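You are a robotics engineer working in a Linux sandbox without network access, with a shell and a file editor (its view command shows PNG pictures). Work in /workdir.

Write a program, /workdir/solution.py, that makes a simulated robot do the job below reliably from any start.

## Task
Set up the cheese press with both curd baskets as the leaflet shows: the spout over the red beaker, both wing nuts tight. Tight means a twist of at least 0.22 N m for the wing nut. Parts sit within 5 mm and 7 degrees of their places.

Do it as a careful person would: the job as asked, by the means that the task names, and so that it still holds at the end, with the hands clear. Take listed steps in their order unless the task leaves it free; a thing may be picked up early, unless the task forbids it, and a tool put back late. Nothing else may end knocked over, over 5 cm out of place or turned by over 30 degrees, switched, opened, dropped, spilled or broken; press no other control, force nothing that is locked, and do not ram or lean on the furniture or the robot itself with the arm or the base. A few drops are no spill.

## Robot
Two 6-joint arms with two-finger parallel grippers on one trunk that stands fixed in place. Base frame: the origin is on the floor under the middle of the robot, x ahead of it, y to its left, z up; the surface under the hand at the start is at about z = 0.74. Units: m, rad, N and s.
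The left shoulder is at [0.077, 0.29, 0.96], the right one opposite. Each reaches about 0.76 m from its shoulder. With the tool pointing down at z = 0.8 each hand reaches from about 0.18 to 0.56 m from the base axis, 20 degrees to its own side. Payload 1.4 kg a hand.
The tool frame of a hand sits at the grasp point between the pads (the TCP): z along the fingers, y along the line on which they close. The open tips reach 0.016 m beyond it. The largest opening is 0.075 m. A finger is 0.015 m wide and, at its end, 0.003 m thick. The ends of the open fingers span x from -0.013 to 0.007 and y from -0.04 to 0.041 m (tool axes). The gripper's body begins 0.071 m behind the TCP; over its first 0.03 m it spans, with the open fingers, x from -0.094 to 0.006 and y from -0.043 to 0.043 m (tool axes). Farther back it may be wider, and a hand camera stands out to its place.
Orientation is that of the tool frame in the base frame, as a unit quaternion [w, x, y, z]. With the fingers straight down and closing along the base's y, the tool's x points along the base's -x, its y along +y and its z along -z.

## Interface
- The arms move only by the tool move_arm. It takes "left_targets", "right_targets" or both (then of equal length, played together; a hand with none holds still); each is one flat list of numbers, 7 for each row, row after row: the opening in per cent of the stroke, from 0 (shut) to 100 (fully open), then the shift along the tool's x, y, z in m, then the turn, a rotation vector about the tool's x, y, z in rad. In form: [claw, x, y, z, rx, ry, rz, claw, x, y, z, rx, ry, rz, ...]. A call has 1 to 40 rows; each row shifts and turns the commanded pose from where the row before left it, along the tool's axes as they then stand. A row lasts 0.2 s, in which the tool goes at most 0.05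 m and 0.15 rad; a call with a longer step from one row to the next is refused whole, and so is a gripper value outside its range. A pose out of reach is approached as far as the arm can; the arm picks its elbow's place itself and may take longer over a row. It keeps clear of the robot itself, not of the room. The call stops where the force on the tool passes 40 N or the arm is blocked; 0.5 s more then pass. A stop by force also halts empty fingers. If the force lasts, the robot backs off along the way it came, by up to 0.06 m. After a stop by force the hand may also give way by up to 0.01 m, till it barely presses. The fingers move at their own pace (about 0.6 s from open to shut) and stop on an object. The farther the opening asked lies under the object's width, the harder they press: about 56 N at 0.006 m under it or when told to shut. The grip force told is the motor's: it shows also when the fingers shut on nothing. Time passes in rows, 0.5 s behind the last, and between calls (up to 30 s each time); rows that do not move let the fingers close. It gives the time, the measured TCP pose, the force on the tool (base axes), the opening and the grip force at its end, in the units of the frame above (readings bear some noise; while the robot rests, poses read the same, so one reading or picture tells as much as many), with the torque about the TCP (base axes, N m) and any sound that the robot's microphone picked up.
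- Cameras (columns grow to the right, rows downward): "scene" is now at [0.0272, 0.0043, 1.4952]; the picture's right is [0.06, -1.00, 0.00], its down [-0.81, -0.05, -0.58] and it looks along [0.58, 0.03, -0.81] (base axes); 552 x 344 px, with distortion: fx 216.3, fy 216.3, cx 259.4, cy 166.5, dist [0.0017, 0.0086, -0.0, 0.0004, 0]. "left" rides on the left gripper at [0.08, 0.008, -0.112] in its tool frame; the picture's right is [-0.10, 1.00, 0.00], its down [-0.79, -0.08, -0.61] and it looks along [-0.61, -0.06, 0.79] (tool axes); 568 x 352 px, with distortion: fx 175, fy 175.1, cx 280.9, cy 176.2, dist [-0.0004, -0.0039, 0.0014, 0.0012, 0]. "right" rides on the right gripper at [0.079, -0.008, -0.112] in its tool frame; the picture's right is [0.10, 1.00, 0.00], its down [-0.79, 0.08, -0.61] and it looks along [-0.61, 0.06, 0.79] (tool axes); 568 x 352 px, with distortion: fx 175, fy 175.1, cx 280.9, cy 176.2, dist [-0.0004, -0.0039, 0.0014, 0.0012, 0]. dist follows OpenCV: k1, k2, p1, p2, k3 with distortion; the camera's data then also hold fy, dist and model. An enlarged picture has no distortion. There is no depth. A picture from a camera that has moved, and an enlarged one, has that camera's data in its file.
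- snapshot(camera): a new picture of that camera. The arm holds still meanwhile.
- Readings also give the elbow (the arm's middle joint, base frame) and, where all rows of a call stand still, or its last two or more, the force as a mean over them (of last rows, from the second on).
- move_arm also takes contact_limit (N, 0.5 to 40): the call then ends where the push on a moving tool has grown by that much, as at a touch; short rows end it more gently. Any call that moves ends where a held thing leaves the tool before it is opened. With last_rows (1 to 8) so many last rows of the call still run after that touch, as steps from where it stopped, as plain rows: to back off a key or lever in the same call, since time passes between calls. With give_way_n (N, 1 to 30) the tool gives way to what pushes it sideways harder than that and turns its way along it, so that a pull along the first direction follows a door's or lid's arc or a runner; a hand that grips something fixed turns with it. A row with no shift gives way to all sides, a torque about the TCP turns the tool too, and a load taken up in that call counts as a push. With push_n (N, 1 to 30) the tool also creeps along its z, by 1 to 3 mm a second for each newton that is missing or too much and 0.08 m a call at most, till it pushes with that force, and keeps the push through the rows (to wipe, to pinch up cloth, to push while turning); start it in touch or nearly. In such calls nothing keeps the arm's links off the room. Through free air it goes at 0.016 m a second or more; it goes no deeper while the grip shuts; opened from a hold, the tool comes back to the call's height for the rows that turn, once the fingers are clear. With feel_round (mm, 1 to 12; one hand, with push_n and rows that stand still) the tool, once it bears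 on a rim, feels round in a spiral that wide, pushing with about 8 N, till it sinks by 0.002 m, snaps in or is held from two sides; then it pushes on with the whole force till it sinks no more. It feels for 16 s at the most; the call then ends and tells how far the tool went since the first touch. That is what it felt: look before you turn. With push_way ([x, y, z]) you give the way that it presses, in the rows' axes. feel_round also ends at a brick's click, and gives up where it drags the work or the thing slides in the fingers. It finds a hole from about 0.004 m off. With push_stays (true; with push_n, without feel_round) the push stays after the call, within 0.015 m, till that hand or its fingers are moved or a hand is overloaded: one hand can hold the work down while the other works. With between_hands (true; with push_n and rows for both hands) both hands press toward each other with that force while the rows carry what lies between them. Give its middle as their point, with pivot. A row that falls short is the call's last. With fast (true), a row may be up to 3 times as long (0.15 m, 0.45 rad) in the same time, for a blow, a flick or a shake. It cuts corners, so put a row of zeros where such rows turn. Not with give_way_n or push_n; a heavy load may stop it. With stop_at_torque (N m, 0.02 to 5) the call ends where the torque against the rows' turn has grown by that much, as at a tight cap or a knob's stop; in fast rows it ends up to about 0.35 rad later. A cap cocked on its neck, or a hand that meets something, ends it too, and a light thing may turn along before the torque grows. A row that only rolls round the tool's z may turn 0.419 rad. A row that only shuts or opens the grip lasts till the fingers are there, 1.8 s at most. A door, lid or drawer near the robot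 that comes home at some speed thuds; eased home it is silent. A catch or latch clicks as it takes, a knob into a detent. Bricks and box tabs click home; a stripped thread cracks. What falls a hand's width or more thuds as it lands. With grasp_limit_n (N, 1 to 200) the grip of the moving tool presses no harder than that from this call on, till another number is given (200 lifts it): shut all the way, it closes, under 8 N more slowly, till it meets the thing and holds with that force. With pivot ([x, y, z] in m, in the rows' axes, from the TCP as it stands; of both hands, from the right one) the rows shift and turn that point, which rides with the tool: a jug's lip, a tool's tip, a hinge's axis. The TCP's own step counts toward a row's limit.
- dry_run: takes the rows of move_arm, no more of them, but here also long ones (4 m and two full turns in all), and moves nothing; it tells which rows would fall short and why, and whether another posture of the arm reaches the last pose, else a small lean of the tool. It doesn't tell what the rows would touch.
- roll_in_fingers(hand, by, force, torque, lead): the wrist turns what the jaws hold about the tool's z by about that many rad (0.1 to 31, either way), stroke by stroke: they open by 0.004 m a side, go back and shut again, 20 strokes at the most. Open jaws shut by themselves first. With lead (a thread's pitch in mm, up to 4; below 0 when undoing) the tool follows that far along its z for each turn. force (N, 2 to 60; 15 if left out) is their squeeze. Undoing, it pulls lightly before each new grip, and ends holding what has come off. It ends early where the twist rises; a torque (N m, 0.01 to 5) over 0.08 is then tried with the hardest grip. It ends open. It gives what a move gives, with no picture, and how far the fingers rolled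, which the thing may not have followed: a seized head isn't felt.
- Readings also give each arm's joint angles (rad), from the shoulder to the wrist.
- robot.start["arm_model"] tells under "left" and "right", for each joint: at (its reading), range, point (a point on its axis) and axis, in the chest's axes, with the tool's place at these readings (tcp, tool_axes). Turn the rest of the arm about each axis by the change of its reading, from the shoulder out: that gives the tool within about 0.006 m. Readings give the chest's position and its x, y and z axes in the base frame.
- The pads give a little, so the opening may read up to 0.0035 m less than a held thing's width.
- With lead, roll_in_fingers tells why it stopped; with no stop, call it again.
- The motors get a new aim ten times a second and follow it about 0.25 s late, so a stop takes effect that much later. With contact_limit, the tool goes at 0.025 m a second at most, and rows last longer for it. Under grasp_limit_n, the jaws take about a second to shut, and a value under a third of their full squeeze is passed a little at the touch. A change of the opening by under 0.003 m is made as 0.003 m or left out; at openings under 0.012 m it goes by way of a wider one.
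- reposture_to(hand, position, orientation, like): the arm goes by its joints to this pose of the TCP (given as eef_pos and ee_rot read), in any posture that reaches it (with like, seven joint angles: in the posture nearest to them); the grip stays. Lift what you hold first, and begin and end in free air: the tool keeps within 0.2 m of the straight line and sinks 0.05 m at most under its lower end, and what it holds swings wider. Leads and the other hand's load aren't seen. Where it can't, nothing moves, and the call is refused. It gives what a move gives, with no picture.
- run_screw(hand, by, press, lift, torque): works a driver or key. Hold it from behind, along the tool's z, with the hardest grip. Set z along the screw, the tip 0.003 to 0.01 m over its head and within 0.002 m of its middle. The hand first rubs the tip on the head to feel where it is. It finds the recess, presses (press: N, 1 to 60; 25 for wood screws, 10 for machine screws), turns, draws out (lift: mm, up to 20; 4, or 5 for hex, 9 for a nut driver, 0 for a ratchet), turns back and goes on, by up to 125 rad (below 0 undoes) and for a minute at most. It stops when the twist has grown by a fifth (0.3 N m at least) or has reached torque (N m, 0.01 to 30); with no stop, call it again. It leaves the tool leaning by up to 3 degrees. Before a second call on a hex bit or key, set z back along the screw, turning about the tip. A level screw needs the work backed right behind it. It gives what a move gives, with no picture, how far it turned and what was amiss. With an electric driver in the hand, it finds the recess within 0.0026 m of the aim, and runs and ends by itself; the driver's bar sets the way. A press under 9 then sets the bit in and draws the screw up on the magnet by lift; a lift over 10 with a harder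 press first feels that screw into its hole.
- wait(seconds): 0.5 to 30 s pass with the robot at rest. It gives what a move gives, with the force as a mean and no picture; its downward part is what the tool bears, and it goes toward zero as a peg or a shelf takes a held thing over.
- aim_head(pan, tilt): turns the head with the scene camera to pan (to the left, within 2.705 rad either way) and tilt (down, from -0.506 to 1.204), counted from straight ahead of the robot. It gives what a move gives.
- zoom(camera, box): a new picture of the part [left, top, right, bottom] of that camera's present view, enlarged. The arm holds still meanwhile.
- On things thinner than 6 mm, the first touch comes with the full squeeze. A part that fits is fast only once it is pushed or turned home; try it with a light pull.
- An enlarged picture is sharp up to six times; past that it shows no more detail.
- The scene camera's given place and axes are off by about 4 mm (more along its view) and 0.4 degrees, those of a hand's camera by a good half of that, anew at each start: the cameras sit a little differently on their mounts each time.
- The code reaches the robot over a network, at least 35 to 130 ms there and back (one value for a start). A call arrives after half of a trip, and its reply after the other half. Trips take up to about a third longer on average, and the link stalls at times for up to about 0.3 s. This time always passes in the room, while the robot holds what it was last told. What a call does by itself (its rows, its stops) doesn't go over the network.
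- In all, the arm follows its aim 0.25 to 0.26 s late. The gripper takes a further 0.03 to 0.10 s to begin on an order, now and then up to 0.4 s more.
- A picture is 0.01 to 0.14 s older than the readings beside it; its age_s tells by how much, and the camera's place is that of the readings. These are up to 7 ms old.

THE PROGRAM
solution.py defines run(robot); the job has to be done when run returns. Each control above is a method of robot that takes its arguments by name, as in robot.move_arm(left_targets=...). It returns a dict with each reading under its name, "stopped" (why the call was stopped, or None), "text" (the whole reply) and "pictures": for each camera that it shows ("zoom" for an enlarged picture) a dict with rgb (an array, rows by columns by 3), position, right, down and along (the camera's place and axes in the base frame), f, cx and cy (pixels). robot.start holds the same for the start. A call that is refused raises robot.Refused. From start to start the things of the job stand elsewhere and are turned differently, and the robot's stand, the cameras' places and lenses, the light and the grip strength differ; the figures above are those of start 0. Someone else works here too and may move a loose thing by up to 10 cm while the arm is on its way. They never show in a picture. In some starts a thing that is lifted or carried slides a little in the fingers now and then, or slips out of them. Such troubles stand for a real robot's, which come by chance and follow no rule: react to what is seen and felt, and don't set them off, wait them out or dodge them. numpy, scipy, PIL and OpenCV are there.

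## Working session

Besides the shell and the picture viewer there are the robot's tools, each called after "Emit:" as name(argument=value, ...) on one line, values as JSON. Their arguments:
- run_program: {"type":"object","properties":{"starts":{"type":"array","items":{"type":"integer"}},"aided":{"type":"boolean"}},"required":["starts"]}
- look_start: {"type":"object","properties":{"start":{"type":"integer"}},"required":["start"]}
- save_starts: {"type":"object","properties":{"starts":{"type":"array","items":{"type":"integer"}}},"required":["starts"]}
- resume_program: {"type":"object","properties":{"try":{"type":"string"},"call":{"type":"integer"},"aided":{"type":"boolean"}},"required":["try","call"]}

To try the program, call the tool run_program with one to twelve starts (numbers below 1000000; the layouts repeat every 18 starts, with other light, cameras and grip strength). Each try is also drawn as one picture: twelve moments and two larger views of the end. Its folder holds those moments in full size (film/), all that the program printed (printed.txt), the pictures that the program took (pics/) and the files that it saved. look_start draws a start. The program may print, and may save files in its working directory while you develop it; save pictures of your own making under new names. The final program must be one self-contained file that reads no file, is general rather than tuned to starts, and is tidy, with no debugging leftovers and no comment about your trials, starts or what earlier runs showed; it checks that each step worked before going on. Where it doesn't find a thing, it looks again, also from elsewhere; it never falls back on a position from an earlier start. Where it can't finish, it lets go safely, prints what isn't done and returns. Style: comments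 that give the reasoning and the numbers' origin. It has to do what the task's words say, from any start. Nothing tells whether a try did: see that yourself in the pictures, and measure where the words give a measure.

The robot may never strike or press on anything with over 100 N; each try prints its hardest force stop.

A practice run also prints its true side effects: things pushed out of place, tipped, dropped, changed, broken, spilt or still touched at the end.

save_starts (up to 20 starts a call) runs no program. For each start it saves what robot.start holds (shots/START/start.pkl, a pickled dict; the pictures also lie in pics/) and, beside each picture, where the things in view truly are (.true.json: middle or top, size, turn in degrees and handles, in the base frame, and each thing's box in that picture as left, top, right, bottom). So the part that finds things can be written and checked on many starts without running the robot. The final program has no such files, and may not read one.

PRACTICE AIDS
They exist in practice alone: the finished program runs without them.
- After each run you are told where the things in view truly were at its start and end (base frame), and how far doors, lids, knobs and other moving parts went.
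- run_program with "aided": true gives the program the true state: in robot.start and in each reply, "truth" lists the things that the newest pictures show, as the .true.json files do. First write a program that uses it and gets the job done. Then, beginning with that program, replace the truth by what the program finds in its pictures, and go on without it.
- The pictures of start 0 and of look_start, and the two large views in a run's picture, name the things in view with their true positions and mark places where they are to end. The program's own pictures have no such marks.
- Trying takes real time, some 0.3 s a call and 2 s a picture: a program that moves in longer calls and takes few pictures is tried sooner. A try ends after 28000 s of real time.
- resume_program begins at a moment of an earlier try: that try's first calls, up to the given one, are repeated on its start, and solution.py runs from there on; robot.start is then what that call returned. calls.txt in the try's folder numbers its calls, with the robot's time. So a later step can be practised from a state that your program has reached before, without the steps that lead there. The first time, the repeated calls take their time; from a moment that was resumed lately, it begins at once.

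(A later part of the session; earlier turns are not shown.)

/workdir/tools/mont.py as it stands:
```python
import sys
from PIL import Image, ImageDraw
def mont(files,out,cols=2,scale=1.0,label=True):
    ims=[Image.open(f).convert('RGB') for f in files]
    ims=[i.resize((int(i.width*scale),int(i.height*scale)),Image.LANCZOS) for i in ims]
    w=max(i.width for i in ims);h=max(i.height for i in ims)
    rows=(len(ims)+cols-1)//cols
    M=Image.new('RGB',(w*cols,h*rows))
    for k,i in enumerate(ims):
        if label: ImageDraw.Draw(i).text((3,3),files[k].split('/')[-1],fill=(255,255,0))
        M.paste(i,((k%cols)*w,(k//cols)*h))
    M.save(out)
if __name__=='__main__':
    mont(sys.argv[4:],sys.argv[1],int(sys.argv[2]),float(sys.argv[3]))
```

```bash
cd /workdir; cat > dev/core0.py <<'E'
"""Minimal helpers for probing runs."""
import numpy as np, pickle, json, cv2
from scipy.spatial.transform import Rotation as Rot
def rv(v): return Rot.from_rotvec(v).as_matrix()
def logr(R): return Rot.from_matrix(R).as_rotvec()
def quat(q): return Rot.from_quat([q[1],q[2],q[3],q[0]]).as_matrix()
def Rz(a): return rv([0,0,a])
def Ry(a): return rv([0,a,0])
def Rx(a): return rv([a,0,0])
DOWN=np.diag([-1.,1,-1])
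def tool(yaw,lean=0,roll=0): return Rz(yaw)@Ry(-lean)@DOWN@Rz(roll)
PT=np.array([[0,0,0],[.02,0,0],[.02,0,.264],[.265,0,.324],[.265,0,.25],[.265,0,.2147]])
AX=np.array([[0,0,1.],[0,1,0],[0,1,0],[0,1,0],[-1,0,0],[0,0,-1]])
Q0=np.array([0,0,np.pi/2,np.pi/2,np.pi/2,0])
LO=np.array([-2.58,-1.535,0.035,-1.535,0.035,-2.059]);HI=np.array([2.58,2.059,3.054,1.535,3.106,2.059])
def canon(h,q7):
    q=np.array(q7,float)[[0,1,3,4,5,6]]
    if h=='left': q[0]*=-1;q[5]*=-1;q[4]=np.pi-q[4]
    return q
def base(h): return np.array([.06,.3 if h=='left' else -.3,.96])
def fk(h,q,full=False):
    R=np.eye(3);t=base(h).copy();P=[];A=[]
    for p,a,dq in zip(PT,AX,q-Q0):
        P.append(R@p+t);A.append(R@a)
        r=rv(a*dq);t=t+R@(p-r@p);R=R@r
    p=R@np.array([.221,0,.0837])+t;R=R@DOWN
    return (p,R,np.array(P),np.array(A)) if full else (p,R)
def ik(h,p,R):
    w=p+R@np.array([-.044,0,-.1663])-base(h)
    a=np.arctan2(w[1],w[0]);M=Rz(-a)@R@DOWN
    z=M[:,2]
    q5=np.arcsin(np.clip(z[1],-1,1));pit=np.arctan2(z[0],z[2])
    N=(Ry(pit)@Rx(-q5)).T@M;q6=-np.arctan2(N[1,0],N[0,0])
    r=np.hypot(w[0],w[1])-.02+.074*np.sin(pit);zz=w[2]+.074*np.cos(pit)
    L1=.264;L2=np.hypot(.245,.06);d=np.hypot(r,zz)
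    c=(L1*L1+d*d-L2*L2)/(2*L1*d)
    if abs(c)>1: return None
    q2=np.arctan2(r,zz)-np.arccos(c)
    e=np.array([r-L1*np.sin(q2),zz-L1*np.cos(q2)])
    f=np.arctan2(.06,.245)-np.arctan2(e[1],e[0])
    q=np.array([a,q2,f-q2+np.pi/2,pit-f+np.pi/2,q5+np.pi/2,q6])
    return q
def okq(q,m=0.03): return q is not None and np.all(q>LO+m) and np.all(q<HI-m)
class Arm:
    def __init__(s,robot,h):
        s.r=robot;s.h=h;s.last=robot.start;s.sync();s.grip=100
    def pose(s): return np.array(s.last[s.h+'_eef_pos']),quat(s.last[s.h+'_ee_rot'])
    def q(s): return canon(s.h,s.last[s.h+'_joint angles'])
    def sync(s): s.cp,s.cR=s.pose()
    def rows(s,poses,**k):
        for i in range(0,len(poses),40):
            rows=[]
            for p,R in poses[i:i+40]:
                rows+=[s.grip,*(s.cR.T@(p-s.cp)),*logr(s.cR.T@R)];s.cp,s.cR=p,R
            s.last=s.r.move_arm(**{s.h+'_targets':[float(x) for x in rows]},**k)
            if s.last['stopped']: print('stopped',s.last['stopped']);s.sync();break
        return s.last
    def line(s,p,R=None,step=.04,**k):
        p=np.array(p,float);R=s.cR if R is None else R
        w=logr(s.cR.T@R);n=int(max(np.linalg.norm(p-s.cp)/step,np.linalg.norm(w)/.14))+1
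        return s.rows([(s.cp+(p-s.cp)*t,s.cR@rv(w*t)) for t in np.arange(1,n+1)/n],**k)
    def joint(s,p,R):
        q1=ik(s.h,np.array(p,float),R);q0=ik(s.h,s.cp,s.cR)
        if not okq(q1): print('unreachable',p,q1);return None
        n=2
        while True:
            P=[fk(s.h,q0+(q1-q0)*t) for t in np.arange(0,n+1)/n]
            if all(np.linalg.norm(a[0]-b[0])<.045 and np.linalg.norm(logr(a[1].T@b[1]))<.14 for a,b in zip(P,P[1:])):break
            n+=1
        return s.rows(P[1:])
    def setgrip(s,g,n=1,**k):
        s.grip=g;return s.rows([(s.cp,s.cR)]*n,**k)
    def show(s,tag=''):
        l=s.last;h=s.h
        print(tag,l['clock'],'cmd',s.cp.round(4),'pos',l[h+'_eef_pos'],'drot',logr(s.pose()[1]@s.cR.T).round(3),'F',l[h+'_force'],l.get(h+'_mean force'),'M',l[h+'_moment'],'w',l[h+'_width'],l[h+'_grasp_force'],l['stopped'])
class Cam:
    def __init__(s,d):
        s.p=np.array(d['position'],float);R=np.array([d['right'],d['down'],d['along']],float).T
        u,_,v=np.linalg.svd(R);s.R=u@v
        s.f=d['f'];s.fy=d.get('fy',d['f']);s.cx=d['cx'];s.cy=d['cy'];s.dist=np.array(d.get('dist',np.zeros(5)),float);s.rgb=d.get('rgb')
    def proj(s,X):
        c=(np.asarray(X,float)-s.p)@s.R;x=c[...,0]/c[...,2];y=c[...,1]/c[...,2]
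        k1,k2,p1,p2,k3=s.dist;r2=x*x+y*y;g=1+k1*r2+k2*r2*r2
        return np.stack([s.f*(x*g+2*p1*x*y+p2*(r2+2*x*x))+s.cx,s.fy*(y*g+p1*(r2+2*y*y)+2*p2*x*y)+s.cy],-1)
    def ray(s,uv):
        uv=np.asarray(uv,float);return np.stack([(uv[...,0]-s.cx)/s.f,(uv[...,1]-s.cy)/s.fy,np.ones(uv.shape[:-1])],-1)@s.R.T
    def onz(s,uv,z):
        d=s.ray(uv);return s.p+d*((z-s.p[2])/d[...,2:3])
def loadcam(png):
    from PIL import Image
    d=json.load(open(png[:-4]+'.json'));d['rgb']=np.array(Image.open(png).convert('RGB'));return Cam(d)
def zoom_at(robot,name,cam,X,half):
    uv=cam.proj(np.array(X,float));H,W=cam.rgb.shape[:2];hy=half*H/W
    u=np.clip(uv[0],half,W-half);v=np.clip(uv[1],hy,H-hy)
    return robot.zoom(camera=name,box=[int(u-half),int(v-hy),int(u+half),int(v+hy)])
E
cat > dev/t.py <<'E'
import sys;sys.path.insert(0,'/workdir/dev')
from core0 import *
for s in [0,1,5]:
  d=pickle.load(open(f'/workdir/shots/{s}/start.pkl','rb'))
  for h in ['left','right']:
    q=canon(h,d[h+'_joint angles']);p,R=fk(h,q)
    print((p-d[h+'_eef_pos']).round(4),logr(R.T@quat(d[h+'_ee_rot'])).round(4),(ik(h,p,R)-q).round(5))
for z in [.755,.8,.85,.92,.98,1.02]:
  for roll in [0,1.57]:
    out=[]
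    for lean in [0,10,20,30,40,50,60,75,90]:
        rr=[r for r in np.arange(.1,.85,.005) if okq(ik('left',base('left')*[1,1,0]+[r,0,z],tool(0,np.radians(lean),roll)),.05) and ik('left',base('left')*[1,1,0]+[r,0,z],tool(0,np.radians(lean),roll))[2]>.55]
        out.append(f'{lean}:{min(rr):.2f}-{max(rr):.2f}' if rr else f'{lean}:none')
    print(z,roll,*out)
E
python3 dev/t.py
```

```text
[ 0.0004 -0.0001  0.0001] [-0.0004  0.0017 -0.    ] [-0.  0. -0.  0.  0.  0.]
[ 0.     -0.0001 -0.0003] [-0.0013  0.0001 -0.001 ] [ 0.  0. -0.  0.  0.  0.]
[-0.      0.0001 -0.0003] [ 0.0015 -0.0009 -0.    ] [-0. -0.  0.  0.  0. -0.]
[-0.0002 -0.0002  0.    ] [-0.0006  0.0006 -0.    ] [ 0. -0. -0.  0.  0.  0.]
[-0.0001  0.0002  0.0001] [-0.0004 -0.0014  0.    ] [-0. -0.  0. -0.  0.  0.]
[-0.0004 -0.0001 -0.0001] [ 0.001  -0.0002 -0.001 ] [-0. -0.  0. -0.  0. -0.]
0.755 0 0:0.10-0.48 10:0.11-0.53 20:0.16-0.57 30:0.20-0.61 40:0.24-0.65 50:0.28-0.69 60:0.33-0.71 75:0.48-0.74 90:0.60-0.74
0.755 1.57 0:0.11-0.53 10:0.15-0.57 20:0.19-0.61 30:0.24-0.65 40:0.27-0.68 50:0.30-0.71 60:0.10-0.73 75:0.10-0.74 90:0.11-0.73
0.8 0 0:0.10-0.48 10:0.10-0.52 20:0.12-0.56 30:0.17-0.61 40:0.23-0.65 50:0.27-0.69 60:0.31-0.72 75:0.44-0.75 90:0.58-0.76
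0.8 1.57 0:0.10-0.52 10:0.11-0.56 20:0.17-0.61 30:0.22-0.65 40:0.27-0.68 50:0.30-0.71 60:0.10-0.73 75:0.10-0.75 90:0.11-0.74
0.85 0 0:0.10-0.47 10:0.10-0.51 20:0.10-0.55 30:0.10-0.60 40:0.12-0.64 50:0.24-0.68 60:0.30-0.71 75:0.36-0.75 90:0.55-0.77
0.85 1.57 0:0.10-0.51 10:0.10-0.55 20:0.10-0.60 30:0.10-0.64 40:0.23-0.68 50:0.29-0.71 60:0.10-0.74 75:0.10-0.76 90:0.11-0.76
0.92 0 0:0.10-0.43 10:0.10-0.49 20:0.10-0.53 30:0.10-0.58 40:0.10-0.62 50:0.14-0.66 60:0.18-0.70 75:0.32-0.75 90:0.45-0.77
0.92 1.57 0:0.10-0.48 10:0.10-0.53 20:0.10-0.58 30:0.10-0.62 40:0.11-0.66 50:0.12-0.70 60:0.13-0.73 75:0.10-0.76 90:0.11-0.77
0.98 0 0:0.10-0.37 10:0.10-0.45 20:0.10-0.50 30:0.10-0.55 40:0.10-0.59 50:0.10-0.64 60:0.15-0.68 75:0.21-0.74 90:0.34-0.77
0.98 1.57 0:0.12-0.41 10:0.10-0.50 20:0.10-0.55 30:0.11-0.59 40:0.12-0.64 50:0.14-0.68 60:0.15-0.72 75:0.16-0.75 90:0.39-0.77
1.02 0 0:0.19-0.26 10:0.12-0.40 20:0.10-0.47 30:0.10-0.52 40:0.10-0.57 50:0.10-0.62 60:0.13-0.67 75:0.19-0.72 90:0.24-0.76
1.02 1.57 0:0.23-0.30 10:0.15-0.45 20:0.12-0.52 30:0.12-0.57 40:0.13-0.62 50:0.14-0.66 60:0.15-0.70 75:0.17-0.75 90:0.34-0.77
```

```bash
cd /workdir; cat > solution.py <<'E'
import sys;sys.path.insert(0,'/workdir/dev')
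from core0 import *
def run(robot):
    A=Arm(robot,'right');B=Arm(robot,'left')
    robot.aim_head(pan=-0.1,tilt=0.8)
    cam=Cam(robot.snapshot(camera='scene')['pictures']['scene'])
    p=np.array([.40,.0,1.12]);los=p+[0,-.08,0]-cam.p;los/=np.linalg.norm(los)
    z=np.array([0,1.,0]);z-=los*(z@los);z/=np.linalg.norm(z)
    A.joint([.3,-.3,1.1],tool(0,.8));
    log=[]
    for name,x in [('x',los),('y',np.cross(los,z)),('-y',-np.cross(los,z)),('-x',-los)]:
        R=np.array([x,np.cross(z,x),z]).T
        if A.joint(p,R) is None: continue
        for g in [100,30,0]:
            A.setgrip(g,4);A.show(name)
            r=zoom_at(robot,'scene',cam,p-z*.09,70)
            log.append(r)
            if g!=30: log.append(zoom_at(robot,'scene',cam,p-z*.02,46))
    for g in [100,60,30,0]:
        A.setgrip(g,4);A.show('g')
        log.append(robot.snapshot(camera='right'))
        log.append(robot.zoom(camera='right',box=[180,110,380,234]))
    pickle.dump(log,open('log.pkl','wb'))
E
```

```text
(no output)
```

Emit:
run_program(starts=[1])

```text
start 1: the program ran to its end; ended at 29 s after 33 calls; force stops 0; side effects: none; picture: runs/006_start1/film.png
truly, at the start (base frame, m): press base middle [0.451, 0.06, 0.851], turned -175.0 degrees; whey beaker middle [0.286, 0.012, 0.756], turned -163.0 degrees; spouted tray middle [0.298, -0.145, 0.749], turned -156.0 degrees; drip plate middle [0.519, -0.15, 0.752], turned -104.0 degrees; curd basket middle [0.287, 0.241, 0.766], turned 110.0 degrees; wooden follower middle [0.28, 0.418, 0.756], turned -92.0 degrees; curd basket middle [0.487, 0.249, 0.766], turned 9.0 degrees; wooden follower middle [0.559, 0.427, 0.756], turned -32.0 degrees; press bar middle [0.548, -0.377, 0.749], turned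 -176.0 degrees; steel washer middle [0.36, -0.291, 0.757], turned -93.0 degrees; steel washer middle [0.407, -0.293, 0.757], turned -93.0 degrees; wing nut middle [0.492, -0.257, 0.748], turned -90.0 degrees; wing nut middle [0.312, -0.288, 0.759], turned -93.0 degrees; parts board middle [0.335, -0.289, 0.748], turned -93.0 degrees
truly, at the end (base frame, m): press base middle [0.451, 0.06, 0.851], turned -175.0 degrees; whey beaker middle [0.286, 0.012, 0.756], turned -163.0 degrees; spouted tray middle [0.298, -0.145, 0.749], turned -156.0 degrees; drip plate middle [0.519, -0.15, 0.752], turned -104.0 degrees; curd basket middle [0.287, 0.241, 0.766], turned 110.0 degrees; wooden follower middle [0.28, 0.418, 0.756], turned -92.0 degrees; curd basket middle [0.487, 0.249, 0.766], turned 9.0 degrees; wooden follower middle [0.559, 0.427, 0.756], turned -32.0 degrees; press bar middle [0.548, -0.377, 0.749], turned -176.0 degrees; steel washer middle [0.36, -0.291, 0.757], turned -93.0 degrees; steel washer middle [0.407, -0.293, 0.757], turned -93.0 degrees; wing nut middle [0.492, -0.257, 0.748], turned -90.0 degrees; wing nut middle [0.312, -0.288, 0.759], turned -93.0 degrees
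x 8.5 cmd [ 0.4  -0.    1.12] pos [0.3998, 0.0006, 1.1226] drot [ 0.002 -0.    -0.004] F [-0.2, 0.0, 0.4] [-0.14, -0.28, 0.77] M [0.04, 0.05, -0.03] w 0.075 0.1 None
x 10.6 cmd [ 0.4  -0.    1.12] pos [0.3997, 0.0012, 1.1219] drot [ 0.003 -0.003 -0.004] F [2.1, 0.8, 1.2] [0.5, -0.09, 1.17] M [-0.01, -0.01, -0.03] w 0.022 0.0 None
x 12.3 cmd [ 0.4  -0.    1.12] pos [0.3996, 0.0011, 1.1207] drot [ 0.004 -0.005 -0.006] F [0.2, 0.1, 0.3] [0.47, -0.22, 0.51] M [-0.02, -0.01, -0.01] w 0.0 42.8 None
unreachable [0.4  0.   1.12] [ 4.32701043e-01 -4.03064780e-04  2.23542473e+00 -4.71320009e-01
  5.33304337e-01 -2.49784923e+00]
-y 17.5 cmd [ 0.4  -0.    1.12] pos [0.399, -0.0004, 1.1196] drot [-0.003 -0.005  0.001] F [-2.5, -0.4, -0.7] [-2.46, -0.37, -1.17] M [0.01, -0.01, -0.03] w 0.075 0.0 None
-y 19.3 cmd [ 0.4  -0.    1.12] pos [0.3986, -0.0001, 1.1198] drot [-0.001  0.     0.003] F [-2.2, 0.1, -0.6] [-0.89, -0.33, 0.26] M [-0.01, -0.02, -0.04] w 0.0231 0.0 None
-y 21.1 cmd [ 0.4  -0.    1.12] pos [0.3987, -0.0001, 1.1198] drot [-0.002 -0.002  0.001] F [-2.2, -0.2, -0.1] [-0.42, 0.03, 0.07] M [0.01, 0.03, -0.01] w 0.0 44.8 None
unreachable [0.4  0.   1.12] [ 0.34963874  0.201264    2.00735182 -0.4127962   0.45203647  2.17811749]
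g 23.3 cmd [ 0.4  -0.    1.12] pos [0.3988, -0.0003, 1.1198] drot [-0.002 -0.002  0.001] F [-1.4, 0.1, -0.4] [-0.68, -0.2, 0.1] M [-0.02, 0.03, 0.01] w 0.0748 0.0 None
g 25.2 cmd [ 0.4  -0.    1.12] pos [0.3988, -0.0002, 1.1198] drot [-0.002 -0.002  0.001] F [-1.1, -0.2, -0.3] [-0.89, -0.04, 0.11] M [0.01, 0.03, -0.04] w 0.0449 0.1 None
g 27.0 cmd [ 0.4  -0.    1.12] pos [0.3987, -0.0001, 1.1198] drot [-0.002 -0.002  0.001] F [-1.2, -0.8, 1.1] [-0.87, -0.08, -0.16] M [-0.02, 0.01, -0.01] w 0.0229 0.0 None
g 28.9 cmd [ 0.4  -0.    1.12] pos [0.3988, -0.0002, 1.1197] drot [-0.002 -0.002  0.001] F [-0.5, -0.2, -0.8] [-0.88, -0.35, 0.02] M [-0.03, 0.03, -0.01] w 0.0 44.7 None
```

```bash
cd /workdir; cat > dev/t.py <<'E'
import sys;sys.path.insert(0,'/workdir/dev')
from core0 import *
log=pickle.load(open('/workdir/runs/006_start1/log.pkl','rb'))
out=[]
for i,r in enumerate(log):
    pic=list(r['pictures'].values())[0];c=Cam(pic)
    im=(255*(pic['rgb']/255.)**.6).astype(np.uint8);im=cv2.resize(im,None,fx=1.5,fy=1.5,interpolation=cv2.INTER_CUBIC)
    p=np.array(r['right_eef_pos']);R=quat(r['right_ee_rot'])
    def P(x): return tuple(((c.proj(p+R@np.array(x))+.5)*1.5).astype(int))
    if i<10:
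      ax=1 if i<5 else 0
      for z in np.arange(-.24,.03,.02):
        for a in np.arange(-.1,.11,.02):
            x=[0,0,z];x[ax]=a
            cv2.circle(im,P(x),2,(255,0,0) if abs(a)<1e-6 or abs(z)<1e-6 else (255,255,0),-1)
    else: cv2.circle(im,P([0,0,0]),3,(255,0,0),-1);cv2.circle(im,P([0,0,0.016]),3,(255,255,0),-1)
    cv2.imwrite(f'/workdir/view/g{i}.png',im[...,::-1])
E
python3 dev/t.py; python3 tools/mont.py view/a.png 2 1 view/g{0,1,3,4,5,6,8,9}.png;  python3 tools/mont.py view/b.png 2 .8 view/g{10,11,14,15,16,17}.png
```

```text
Traceback (most recent call last):
  File "/workdir/dev/t.py", line 8, in <module>
    p=np.array(r['right_eef_pos']);R=quat(r['right_ee_rot'])
               ~^^^^^^^^^^^^^^^^^
KeyError: 'right_eef_pos'
Traceback (most recent call last):
  File "/workdir/tools/mont.py", line 14, in <module>
    mont(sys.argv[4:],sys.argv[1],int(sys.argv[2]),float(sys.argv[3]))
    ~~~~^^^^^^^^^^^^^^^^^^^^^^^^^^^^^^^^^^^^^^^^^^^^^^^^^^^^^^^^^^^^^^
  File "/workdir/tools/mont.py", line 4, in mont
    ims=[Image.open(f).convert('RGB') for f in files]
         ~~~~~~~~~~^^^
FileNotFoundError: [Errno 2] No such file or directory: 'view/g0.png'
Traceback (most recent call last):
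  File "/workdir/tools/mont.py", line 14, in <module>
    mont(sys.argv[4:],sys.argv[1],int(sys.argv[2]),float(sys.argv[3]))
    ~~~~^^^^^^^^^^^^^^^^^^^^^^^^^^^^^^^^^^^^^^^^^^^^^^^^^^^^^^^^^^^^^^
  File "/workdir/tools/mont.py", line 4, in mont
    ims=[Image.open(f).convert('RGB') for f in files]
         ~~~~~~~~~~^^^
FileNotFoundError: [Errno 2] No such file or directory: 'view/g10.png'
```

View /workdir/view/a.png

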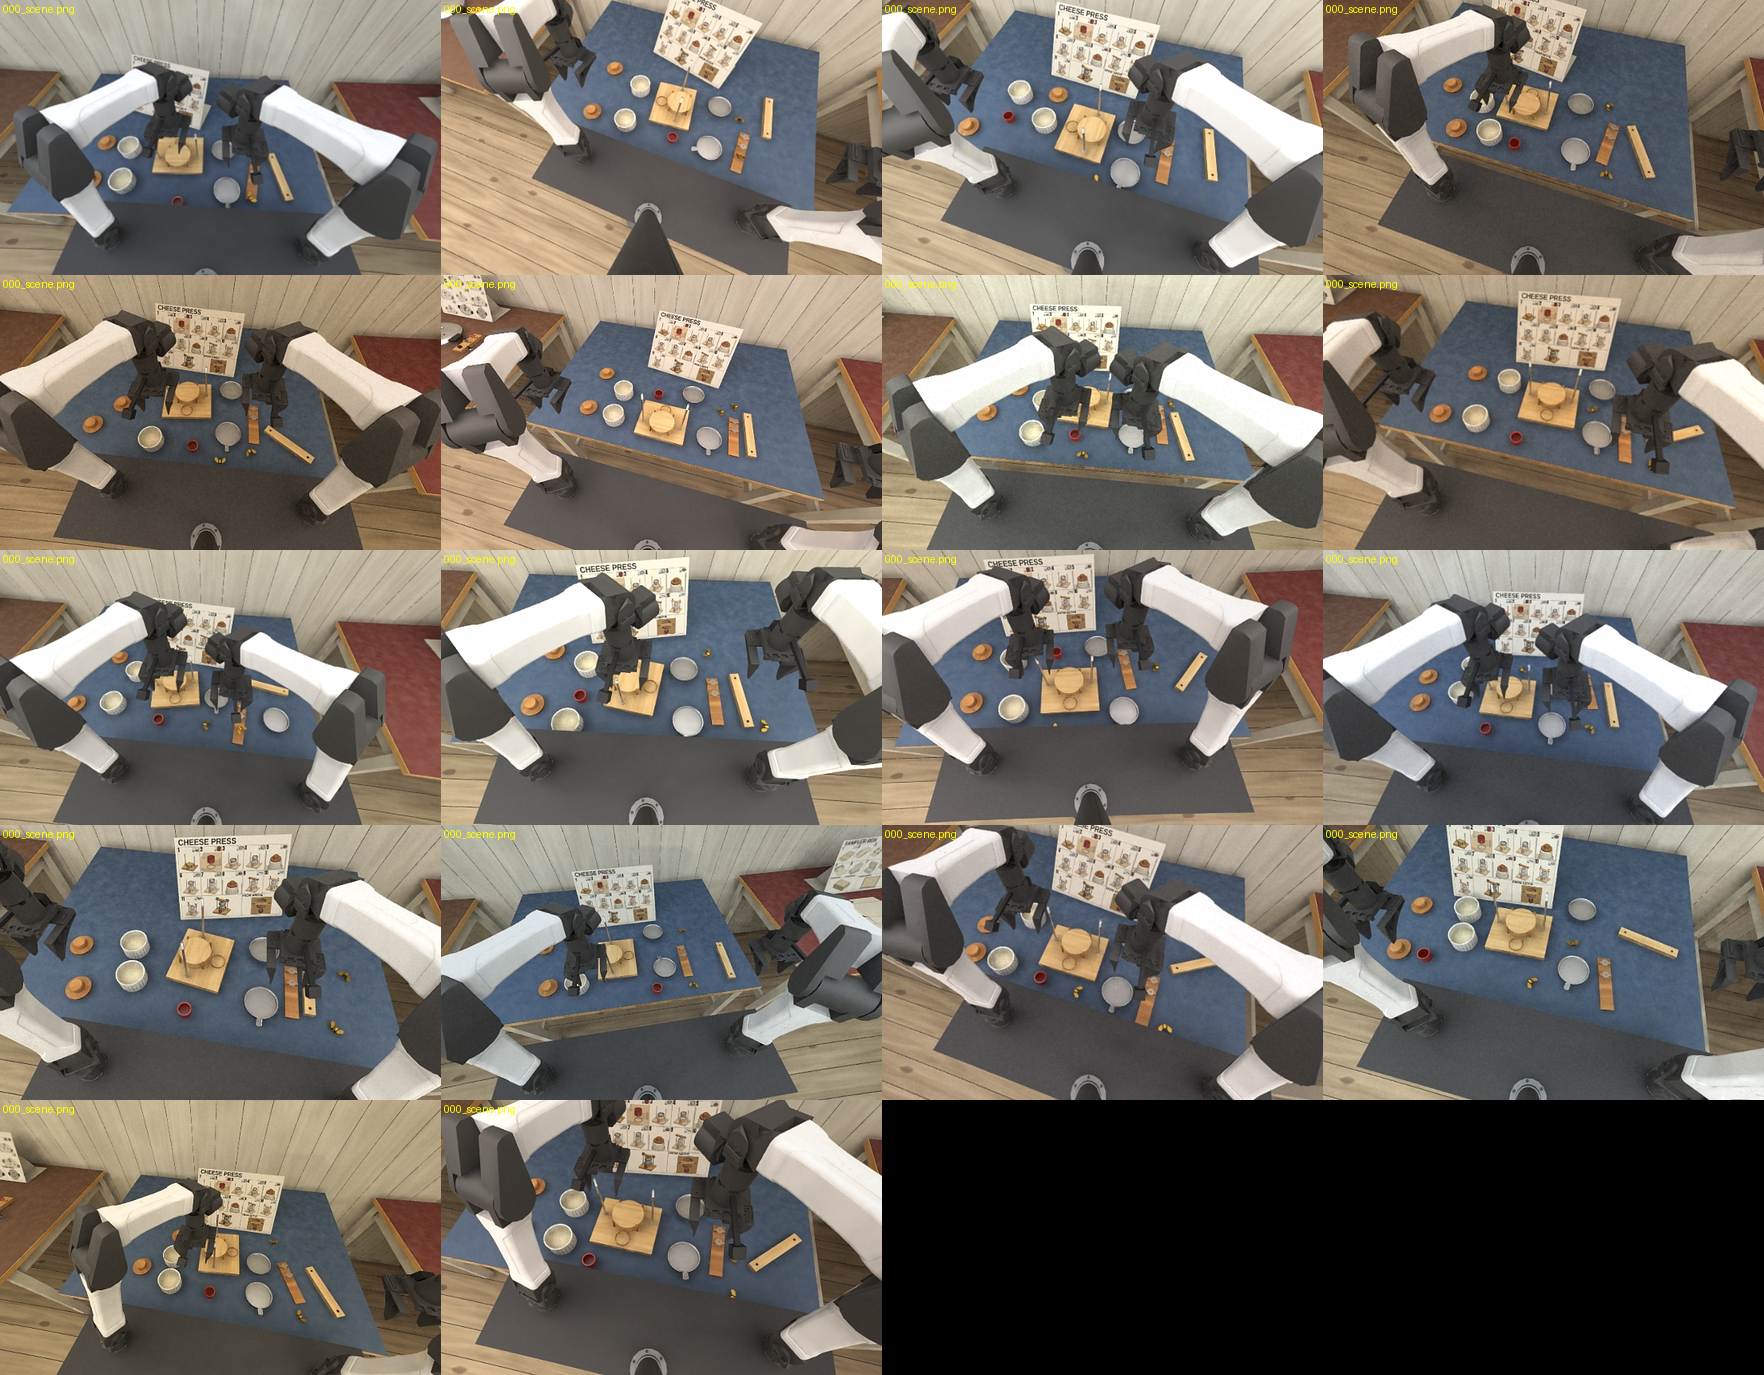

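View /workdir/view/b.png

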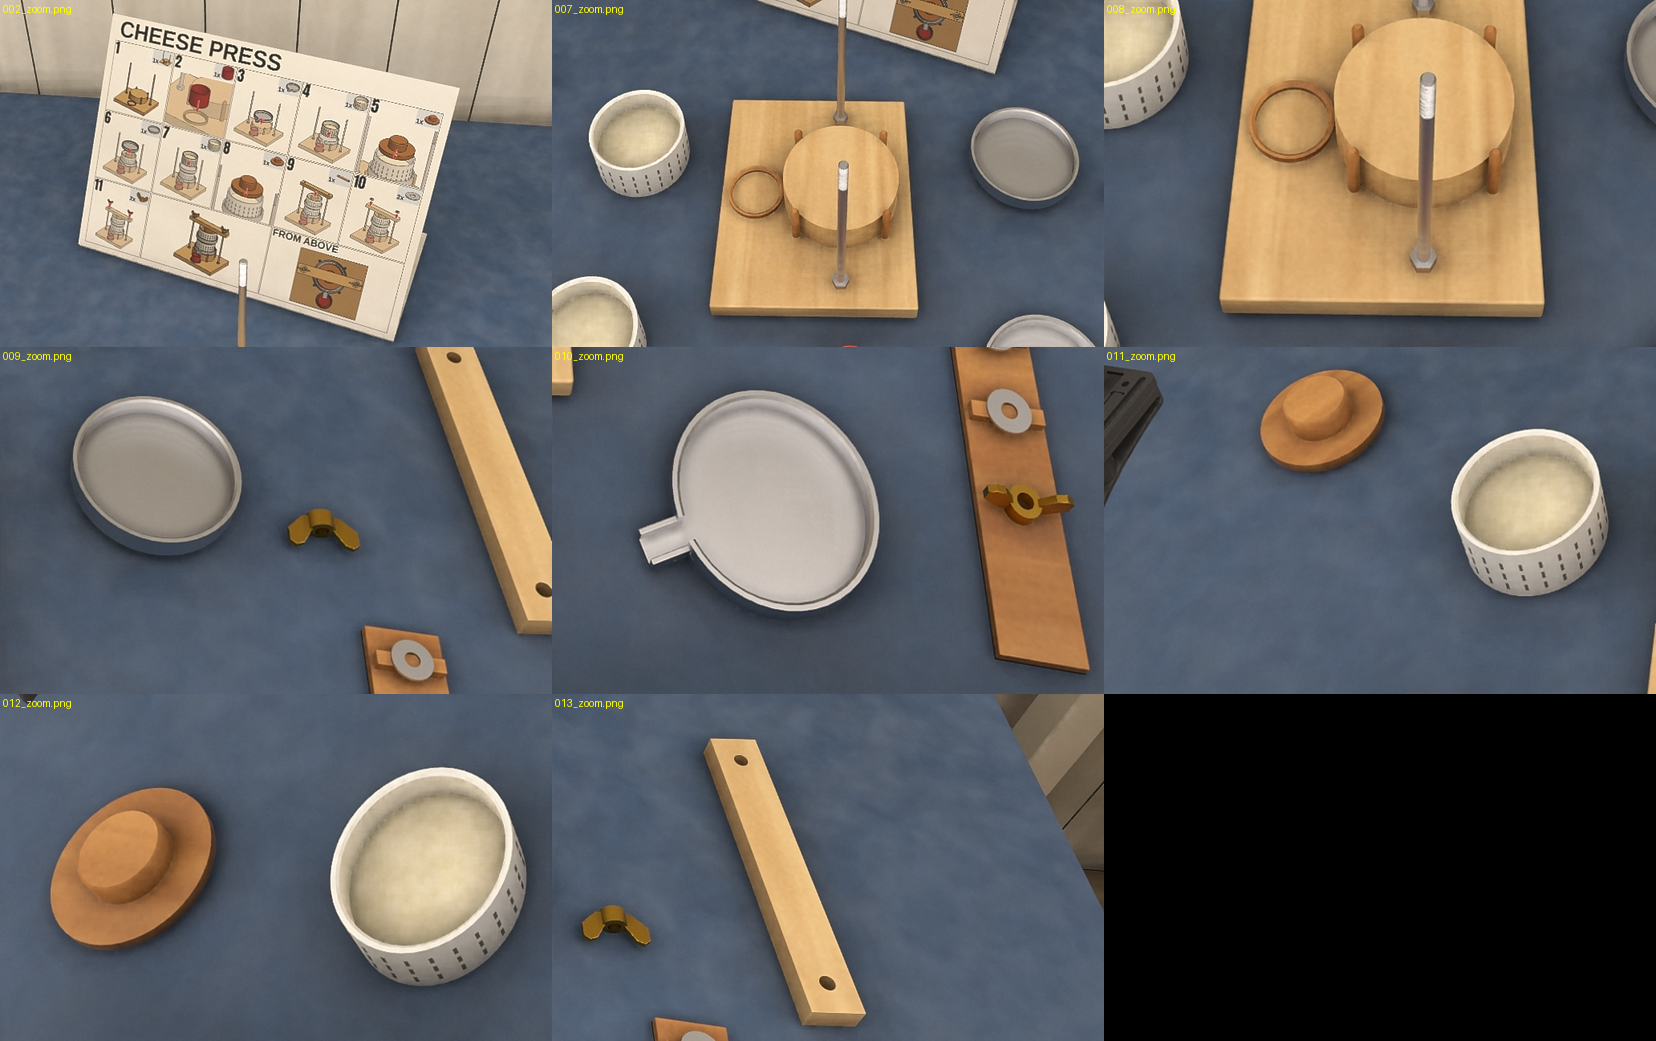

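```bash
cd /workdir; rm view/*; sed -i "s/    p=np.array(r\['right_eef_pos'\]);R=quat(r\['right_ee_rot'\])/    p,R=pose(i,c)/" dev/t.py; sed -i "3a\\
def pose(i,c):\\
    if i>=10: return np.array(log[10]['right_eef_pos']),quat(log[10]['right_ee_rot'])\\
    p=np.array([.40,.0,1.12]);los=p+[0,-.08,0]-c.p;los/=np.linalg.norm(los);z=np.array([0,1.,0]);z-=los*(z@los);z/=np.linalg.norm(z)\\
    x=los if i<5 else -np.cross(los,z)\\
    return p,np.array([x,np.cross(z,x),z]).T" dev/t.py; python3 dev/t.py && python3 tools/mont.py view/a.png 2 .9 view/g{0,4,5,9}.png &&  python3 tools/mont.py view/b.png 2 .7 view/g{10,11,15,17}.png
```

```text
Traceback (most recent call last):
  File "/workdir/dev/t.py", line 13, in <module>
    p,R=pose(i,c)
        ~~~~^^^^^
  File "/workdir/dev/t.py", line 5, in pose
    if i>=10: return np.array(log[10]['right_eef_pos']),quat(log[10]['right_ee_rot'])
                              ~~~~~~~^^^^^^^^^^^^^^^^^
KeyError: 'right_eef_pos'
```

View /workdir/view/a.png

```text
The path /workdir/view/a.png does not exist. Please provide a valid path.
```

View /workdir/view/b.png

```text
The path /workdir/view/b.png does not exist. Please provide a valid path.
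```

```bash
cd /workdir; sed -i "s/    if i>=10: return.*/    if i>=10: return pose(5,Cam(log[5]['pictures']['zoom']))/" dev/t.py; python3 dev/t.py && python3 tools/mont.py view/a.png 2 .9 view/g{0,4,5,9}.png &&  python3 tools/mont.py view/b.png 2 .7 view/g{10,11,15,17}.png; python3 -c "
import pickle;l=pickle.load(open('runs/006_start1/log.pkl','rb'));print(l[10].keys(),l[11].keys())"
```

```text
dict_keys(['stopped', 'text', 'taken', 'pictures']) dict_keys(['stopped', 'text', '2.83 times; it has an f, cx and cy of its own', 'pictures'])
```

View /workdir/view/a.png

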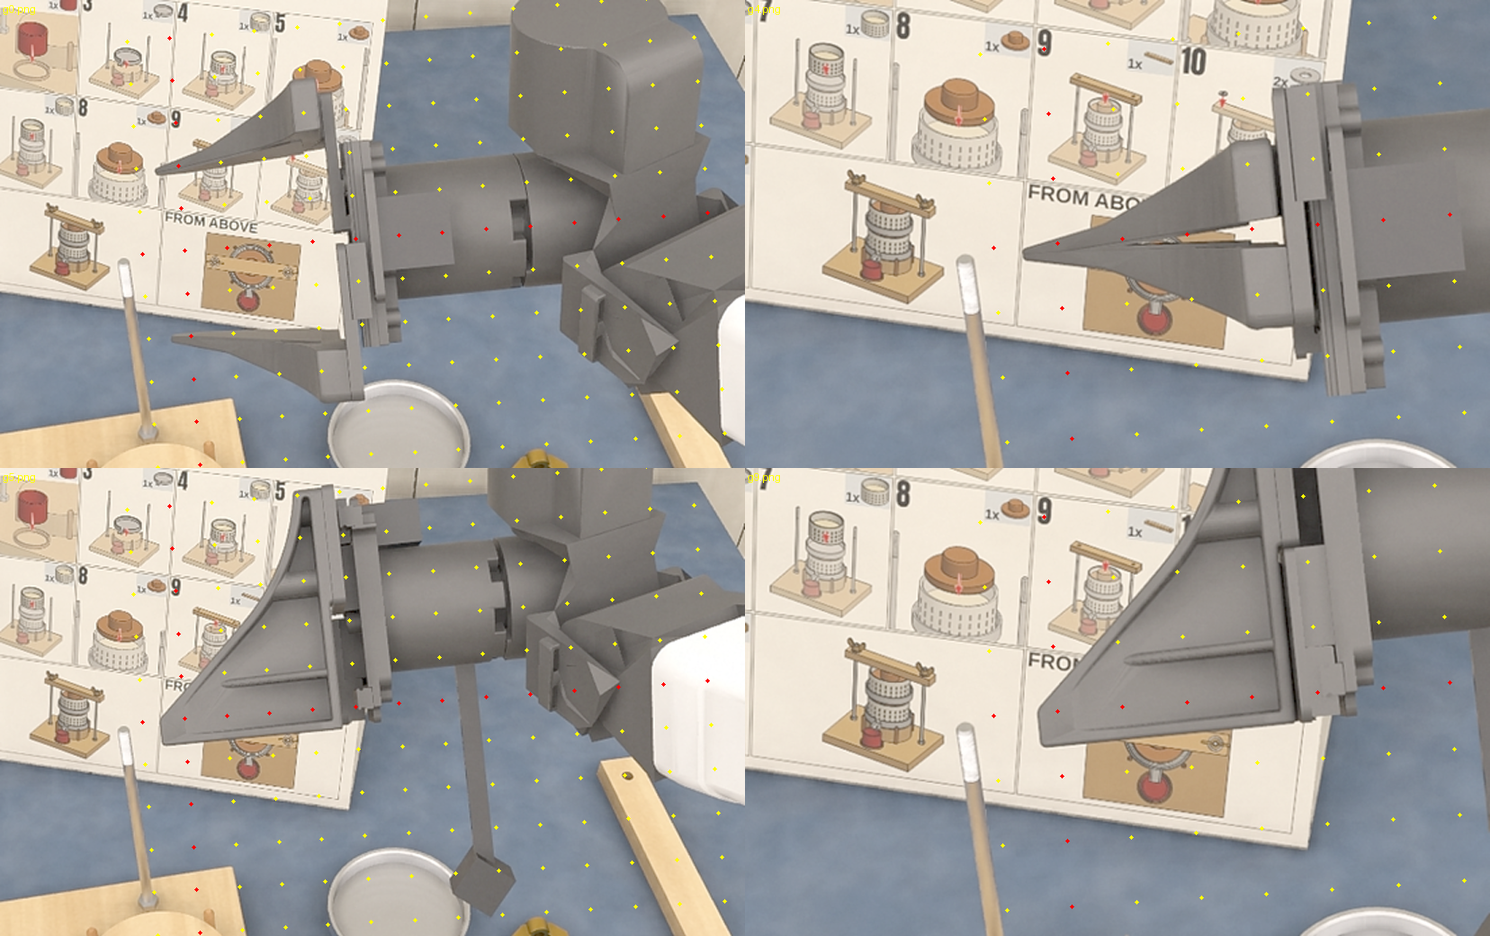

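View /workdir/view/b.png

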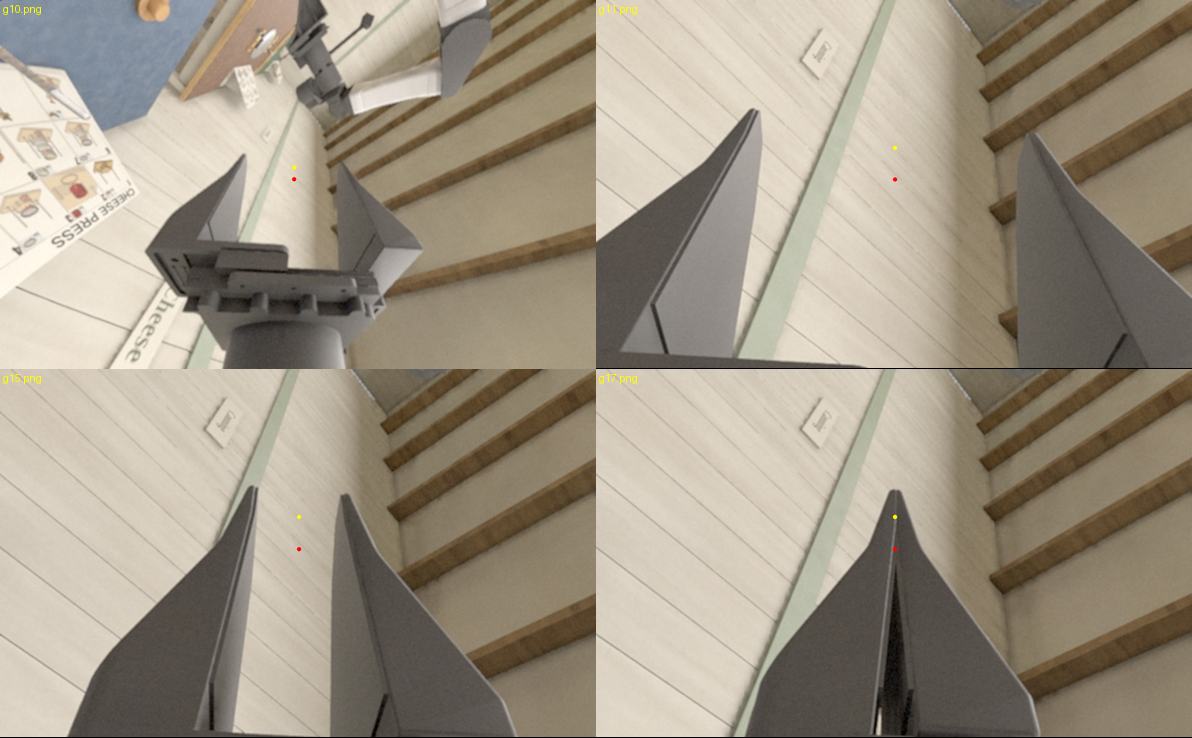

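```bash
cd /workdir
cat > solution.py <<'E'
import sys;sys.path.insert(0,'/workdir/dev')
from core0 import *
HAND=np.array([[0,0,.016],[0,.04,.016],[0,-.04,.016],[.11,0,-.126],[.09,0,-.11],[-.094,.065,-.06],[-.094,-.065,-.06],[0,.065,-.06],[0,-.065,-.06],[-.044,0,-.24]])
def run(robot):
    T={}
    for t in robot.start['truth']: T.setdefault(t['name'],[]).append(t)
    C=np.array(T['press base'][0]['centre'])*[1,1,0]+[0,0,.80]
    arms={h:Arm(robot,h) for h in ['left','right']}
    log=[]
    robot.aim_head(pan=0.1,tilt=0.95)
    r=robot.snapshot(camera='scene');cam=Cam(r['pictures']['scene']);log.append(('scene',None,r))
    for X,hw in [(C+[0,0,.05],90),(C-[0,0,.02],56),(C+[0,0,.12],56)]: log.append(('scene',None,zoom_at(robot,'scene',cam,X,hw)))
    rng=np.random.default_rng(0)
    for h,A in arms.items():
        home=A.pose();sg=1 if h=='left' else -1
        A.joint([.3,sg*.35,1.08],tool(0,.6))
        A.setgrip(0,1)
        cs=Cam(robot.start['pictures'][h]);p0,R0=home;cp=R0.T@(cs.p-p0);cR=R0.T@cs.R
        Q=[]
        while len(Q)<26:
            q=rng.uniform(LO+.1,HI-.1);
            if not(-.3<-sg*q[0]<1.3) or q[2]<.6 or q[2]>2.6: continue
            p,R=fk(h,q)
            if p[2]<.97 or p[2]>1.2: continue
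            W=p+HAND@R.T
            if W[:,2].min()<.995 or W[:,0].max()>.6 or W[:,0].min()<.17 or (sg*W[:,1]).min()<-.15: continue
            c=(C-p-R@cp)@(R@cR)
            if c[2]<0 or np.linalg.norm(c)>.45 or abs(c[0]/c[2])>.8 or not -.6<c[1]/c[2]<-.25 : continue
            if (p+R@cp)[2]<1.05: continue
            Q.append(q)
        cur=A.q()
        while Q:
            k=np.argmin([np.abs(q-cur).sum() for q in Q]);q=Q.pop(k)
            low=min((lambda pr:(pr[0]+HAND@pr[1].T)[:,2].min())(fk(h,cur+(q-cur)*t)) for t in np.linspace(0,1,15))
            if low<.985:
                m=(cur+q)/2;p,R=fk(h,m)
                if A.joint(p+[0,0,1.02-low],R) is None: continue
            A.joint(*fk(h,q));cur=q
            A.setgrip(0,2)
            r=robot.snapshot(camera=h);c=Cam(r['pictures'][h])
            log.append((h,A.last,r));log.append((h,A.last,zoom_at(robot,h,c,C,135)))
        A.joint([.3,sg*.35,1.08],tool(0,.6));A.joint(*home)
    pickle.dump((robot.start,log),open('log.pkl','wb'))
E
```

```text
(no output)
```

Emit:
run_program(starts=[1,5], aided=true)

```text
start 1: the program ran to its end; ended at 191 s after 221 calls; force stops 0; side effects: none; picture: runs/007_start1/film.png
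truly, at the start (base frame, m): press base middle [0.451, 0.06, 0.851], turned -175.0 degrees; whey beaker middle [0.286, 0.012, 0.756], turned -163.0 degrees; spouted tray middle [0.298, -0.145, 0.749], turned -156.0 degrees; drip plate middle [0.519, -0.15, 0.752], turned -104.0 degrees; curd basket middle [0.287, 0.241, 0.766], turned 110.0 degrees; wooden follower middle [0.28, 0.418, 0.756], turned -92.0 degrees; curd basket middle [0.487, 0.249, 0.766], turned 9.0 degrees; wooden follower middle [0.559, 0.427, 0.756], turned -32.0 degrees; press bar middle [0.548, -0.377, 0.749], turned -176.0 degrees; steel washer middle [0.36, -0.291, 0.757], turned -93.0 degrees; steel washer middle [0.407, -0.293, 0.757], turned -93.0 degrees; wing nut middle [0.492, -0.257, 0.748], turned -90.0 degrees; wing nut middle [0.312, -0.288, 0.759], turned -93.0 degrees; parts board middle [0.335, -0.289, 0.748], turned -93.0 degrees
truly, at the end (base frame, m): press base middle [0.451, 0.06, 0.851], turned -175.0 degrees; whey beaker middle [0.286, 0.012, 0.756], turned -163.0 degrees; spouted tray middle [0.298, -0.145, 0.749], turned -156.0 degrees; drip plate middle [0.519, -0.15, 0.752], turned -104.0 degrees; curd basket middle [0.287, 0.241, 0.766], turned 110.0 degrees; wooden follower middle [0.28, 0.418, 0.756], turned -92.0 degrees; curd basket middle [0.487, 0.249, 0.766], turned 9.0 degrees; wooden follower middle [0.559, 0.427, 0.756], turned -32.0 degrees; press bar middle [0.548, -0.377, 0.749], turned -176.0 degrees; steel washer middle [0.36, -0.291, 0.757], turned -93.0 degrees; steel washer middle [0.407, -0.293, 0.757], turned -93.0 degrees; wing nut middle [0.492, -0.257, 0.748], turned -90.0 degrees; wing nut middle [0.312, -0.288, 0.759], turned -93.0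 degrees; parts board middle [0.335, -0.289, 0.748], turned -93.0 degrees

start 5: the program ran to its end; ended at 193 s after 221 calls; force stops 0; side effects: none; picture: runs/007_start5/film.png
truly, at the start (base frame, m): press base middle [0.444, 0.059, 0.851], turned 89.0 degrees; whey beaker middle [0.593, 0.113, 0.756], turned -152.0 degrees; spouted tray middle [0.404, -0.16, 0.749], turned -86.0 degrees; drip plate middle [0.638, -0.062, 0.752], turned -112.0 degrees; curd basket middle [0.41, 0.289, 0.766], turned -93.0 degrees; wooden follower middle [0.43, 0.435, 0.756], turned 109.0 degrees; curd basket middle [0.566, 0.293, 0.766], turned -111.0 degrees; wooden follower middle [0.673, 0.436, 0.756], turned 65.0 degrees; press bar middle [0.485, -0.335, 0.749], turned 3.0 degrees; steel washer middle [0.484, -0.269, 0.757], turned -90.0 degrees; steel washer middle [0.531, -0.269, 0.757], turned -90.0 degrees; wing nut middle [0.574, -0.205, 0.748], turned -151.0 degrees; wing nut middle [0.624, -0.271, 0.748], turned -153.0 degrees; parts board middle [0.459, -0.269, 0.748], turned -90.0 degrees
truly, at the end (base frame, m): press base middle [0.444, 0.059, 0.851], turned 89.0 degrees; whey beaker middle [0.593, 0.113, 0.756], turned -152.0 degrees; spouted tray middle [0.404, -0.16, 0.749], turned -86.0 degrees; drip plate middle [0.638, -0.062, 0.752], turned -112.0 degrees; curd basket middle [0.41, 0.289, 0.766], turned -93.0 degrees; wooden follower middle [0.43, 0.435, 0.756], turned 109.0 degrees; curd basket middle [0.566, 0.293, 0.766], turned -111.0 degrees; wooden follower middle [0.673, 0.436, 0.756], turned 65.0 degrees; press bar middle [0.485, -0.335, 0.749], turned 3.0 degrees; steel washer middle [0.484, -0.269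, 0.757], turned -90.0 degrees; steel washer middle [0.531, -0.269, 0.757], turned -90.0 degrees; wing nut middle [0.574, -0.205, 0.748], turned -151.0 degrees; wing nut middle [0.624, -0.271, 0.748], turned -153.0 degrees; parts board middle [0.459, -0.269, 0.748], turned -90.0 degrees
```

```bash
cd /workdir; rm view/*; ls runs/007_start1/pics | grep zoom.png | wc -l; python3 tools/mont.py view/a.png 3 1 $(ls runs/007_start1/pics/*zoom.png | sed -n '1p;2p;3p;5p;9p;14p;20p;36p;44p')
```

```text
55
```

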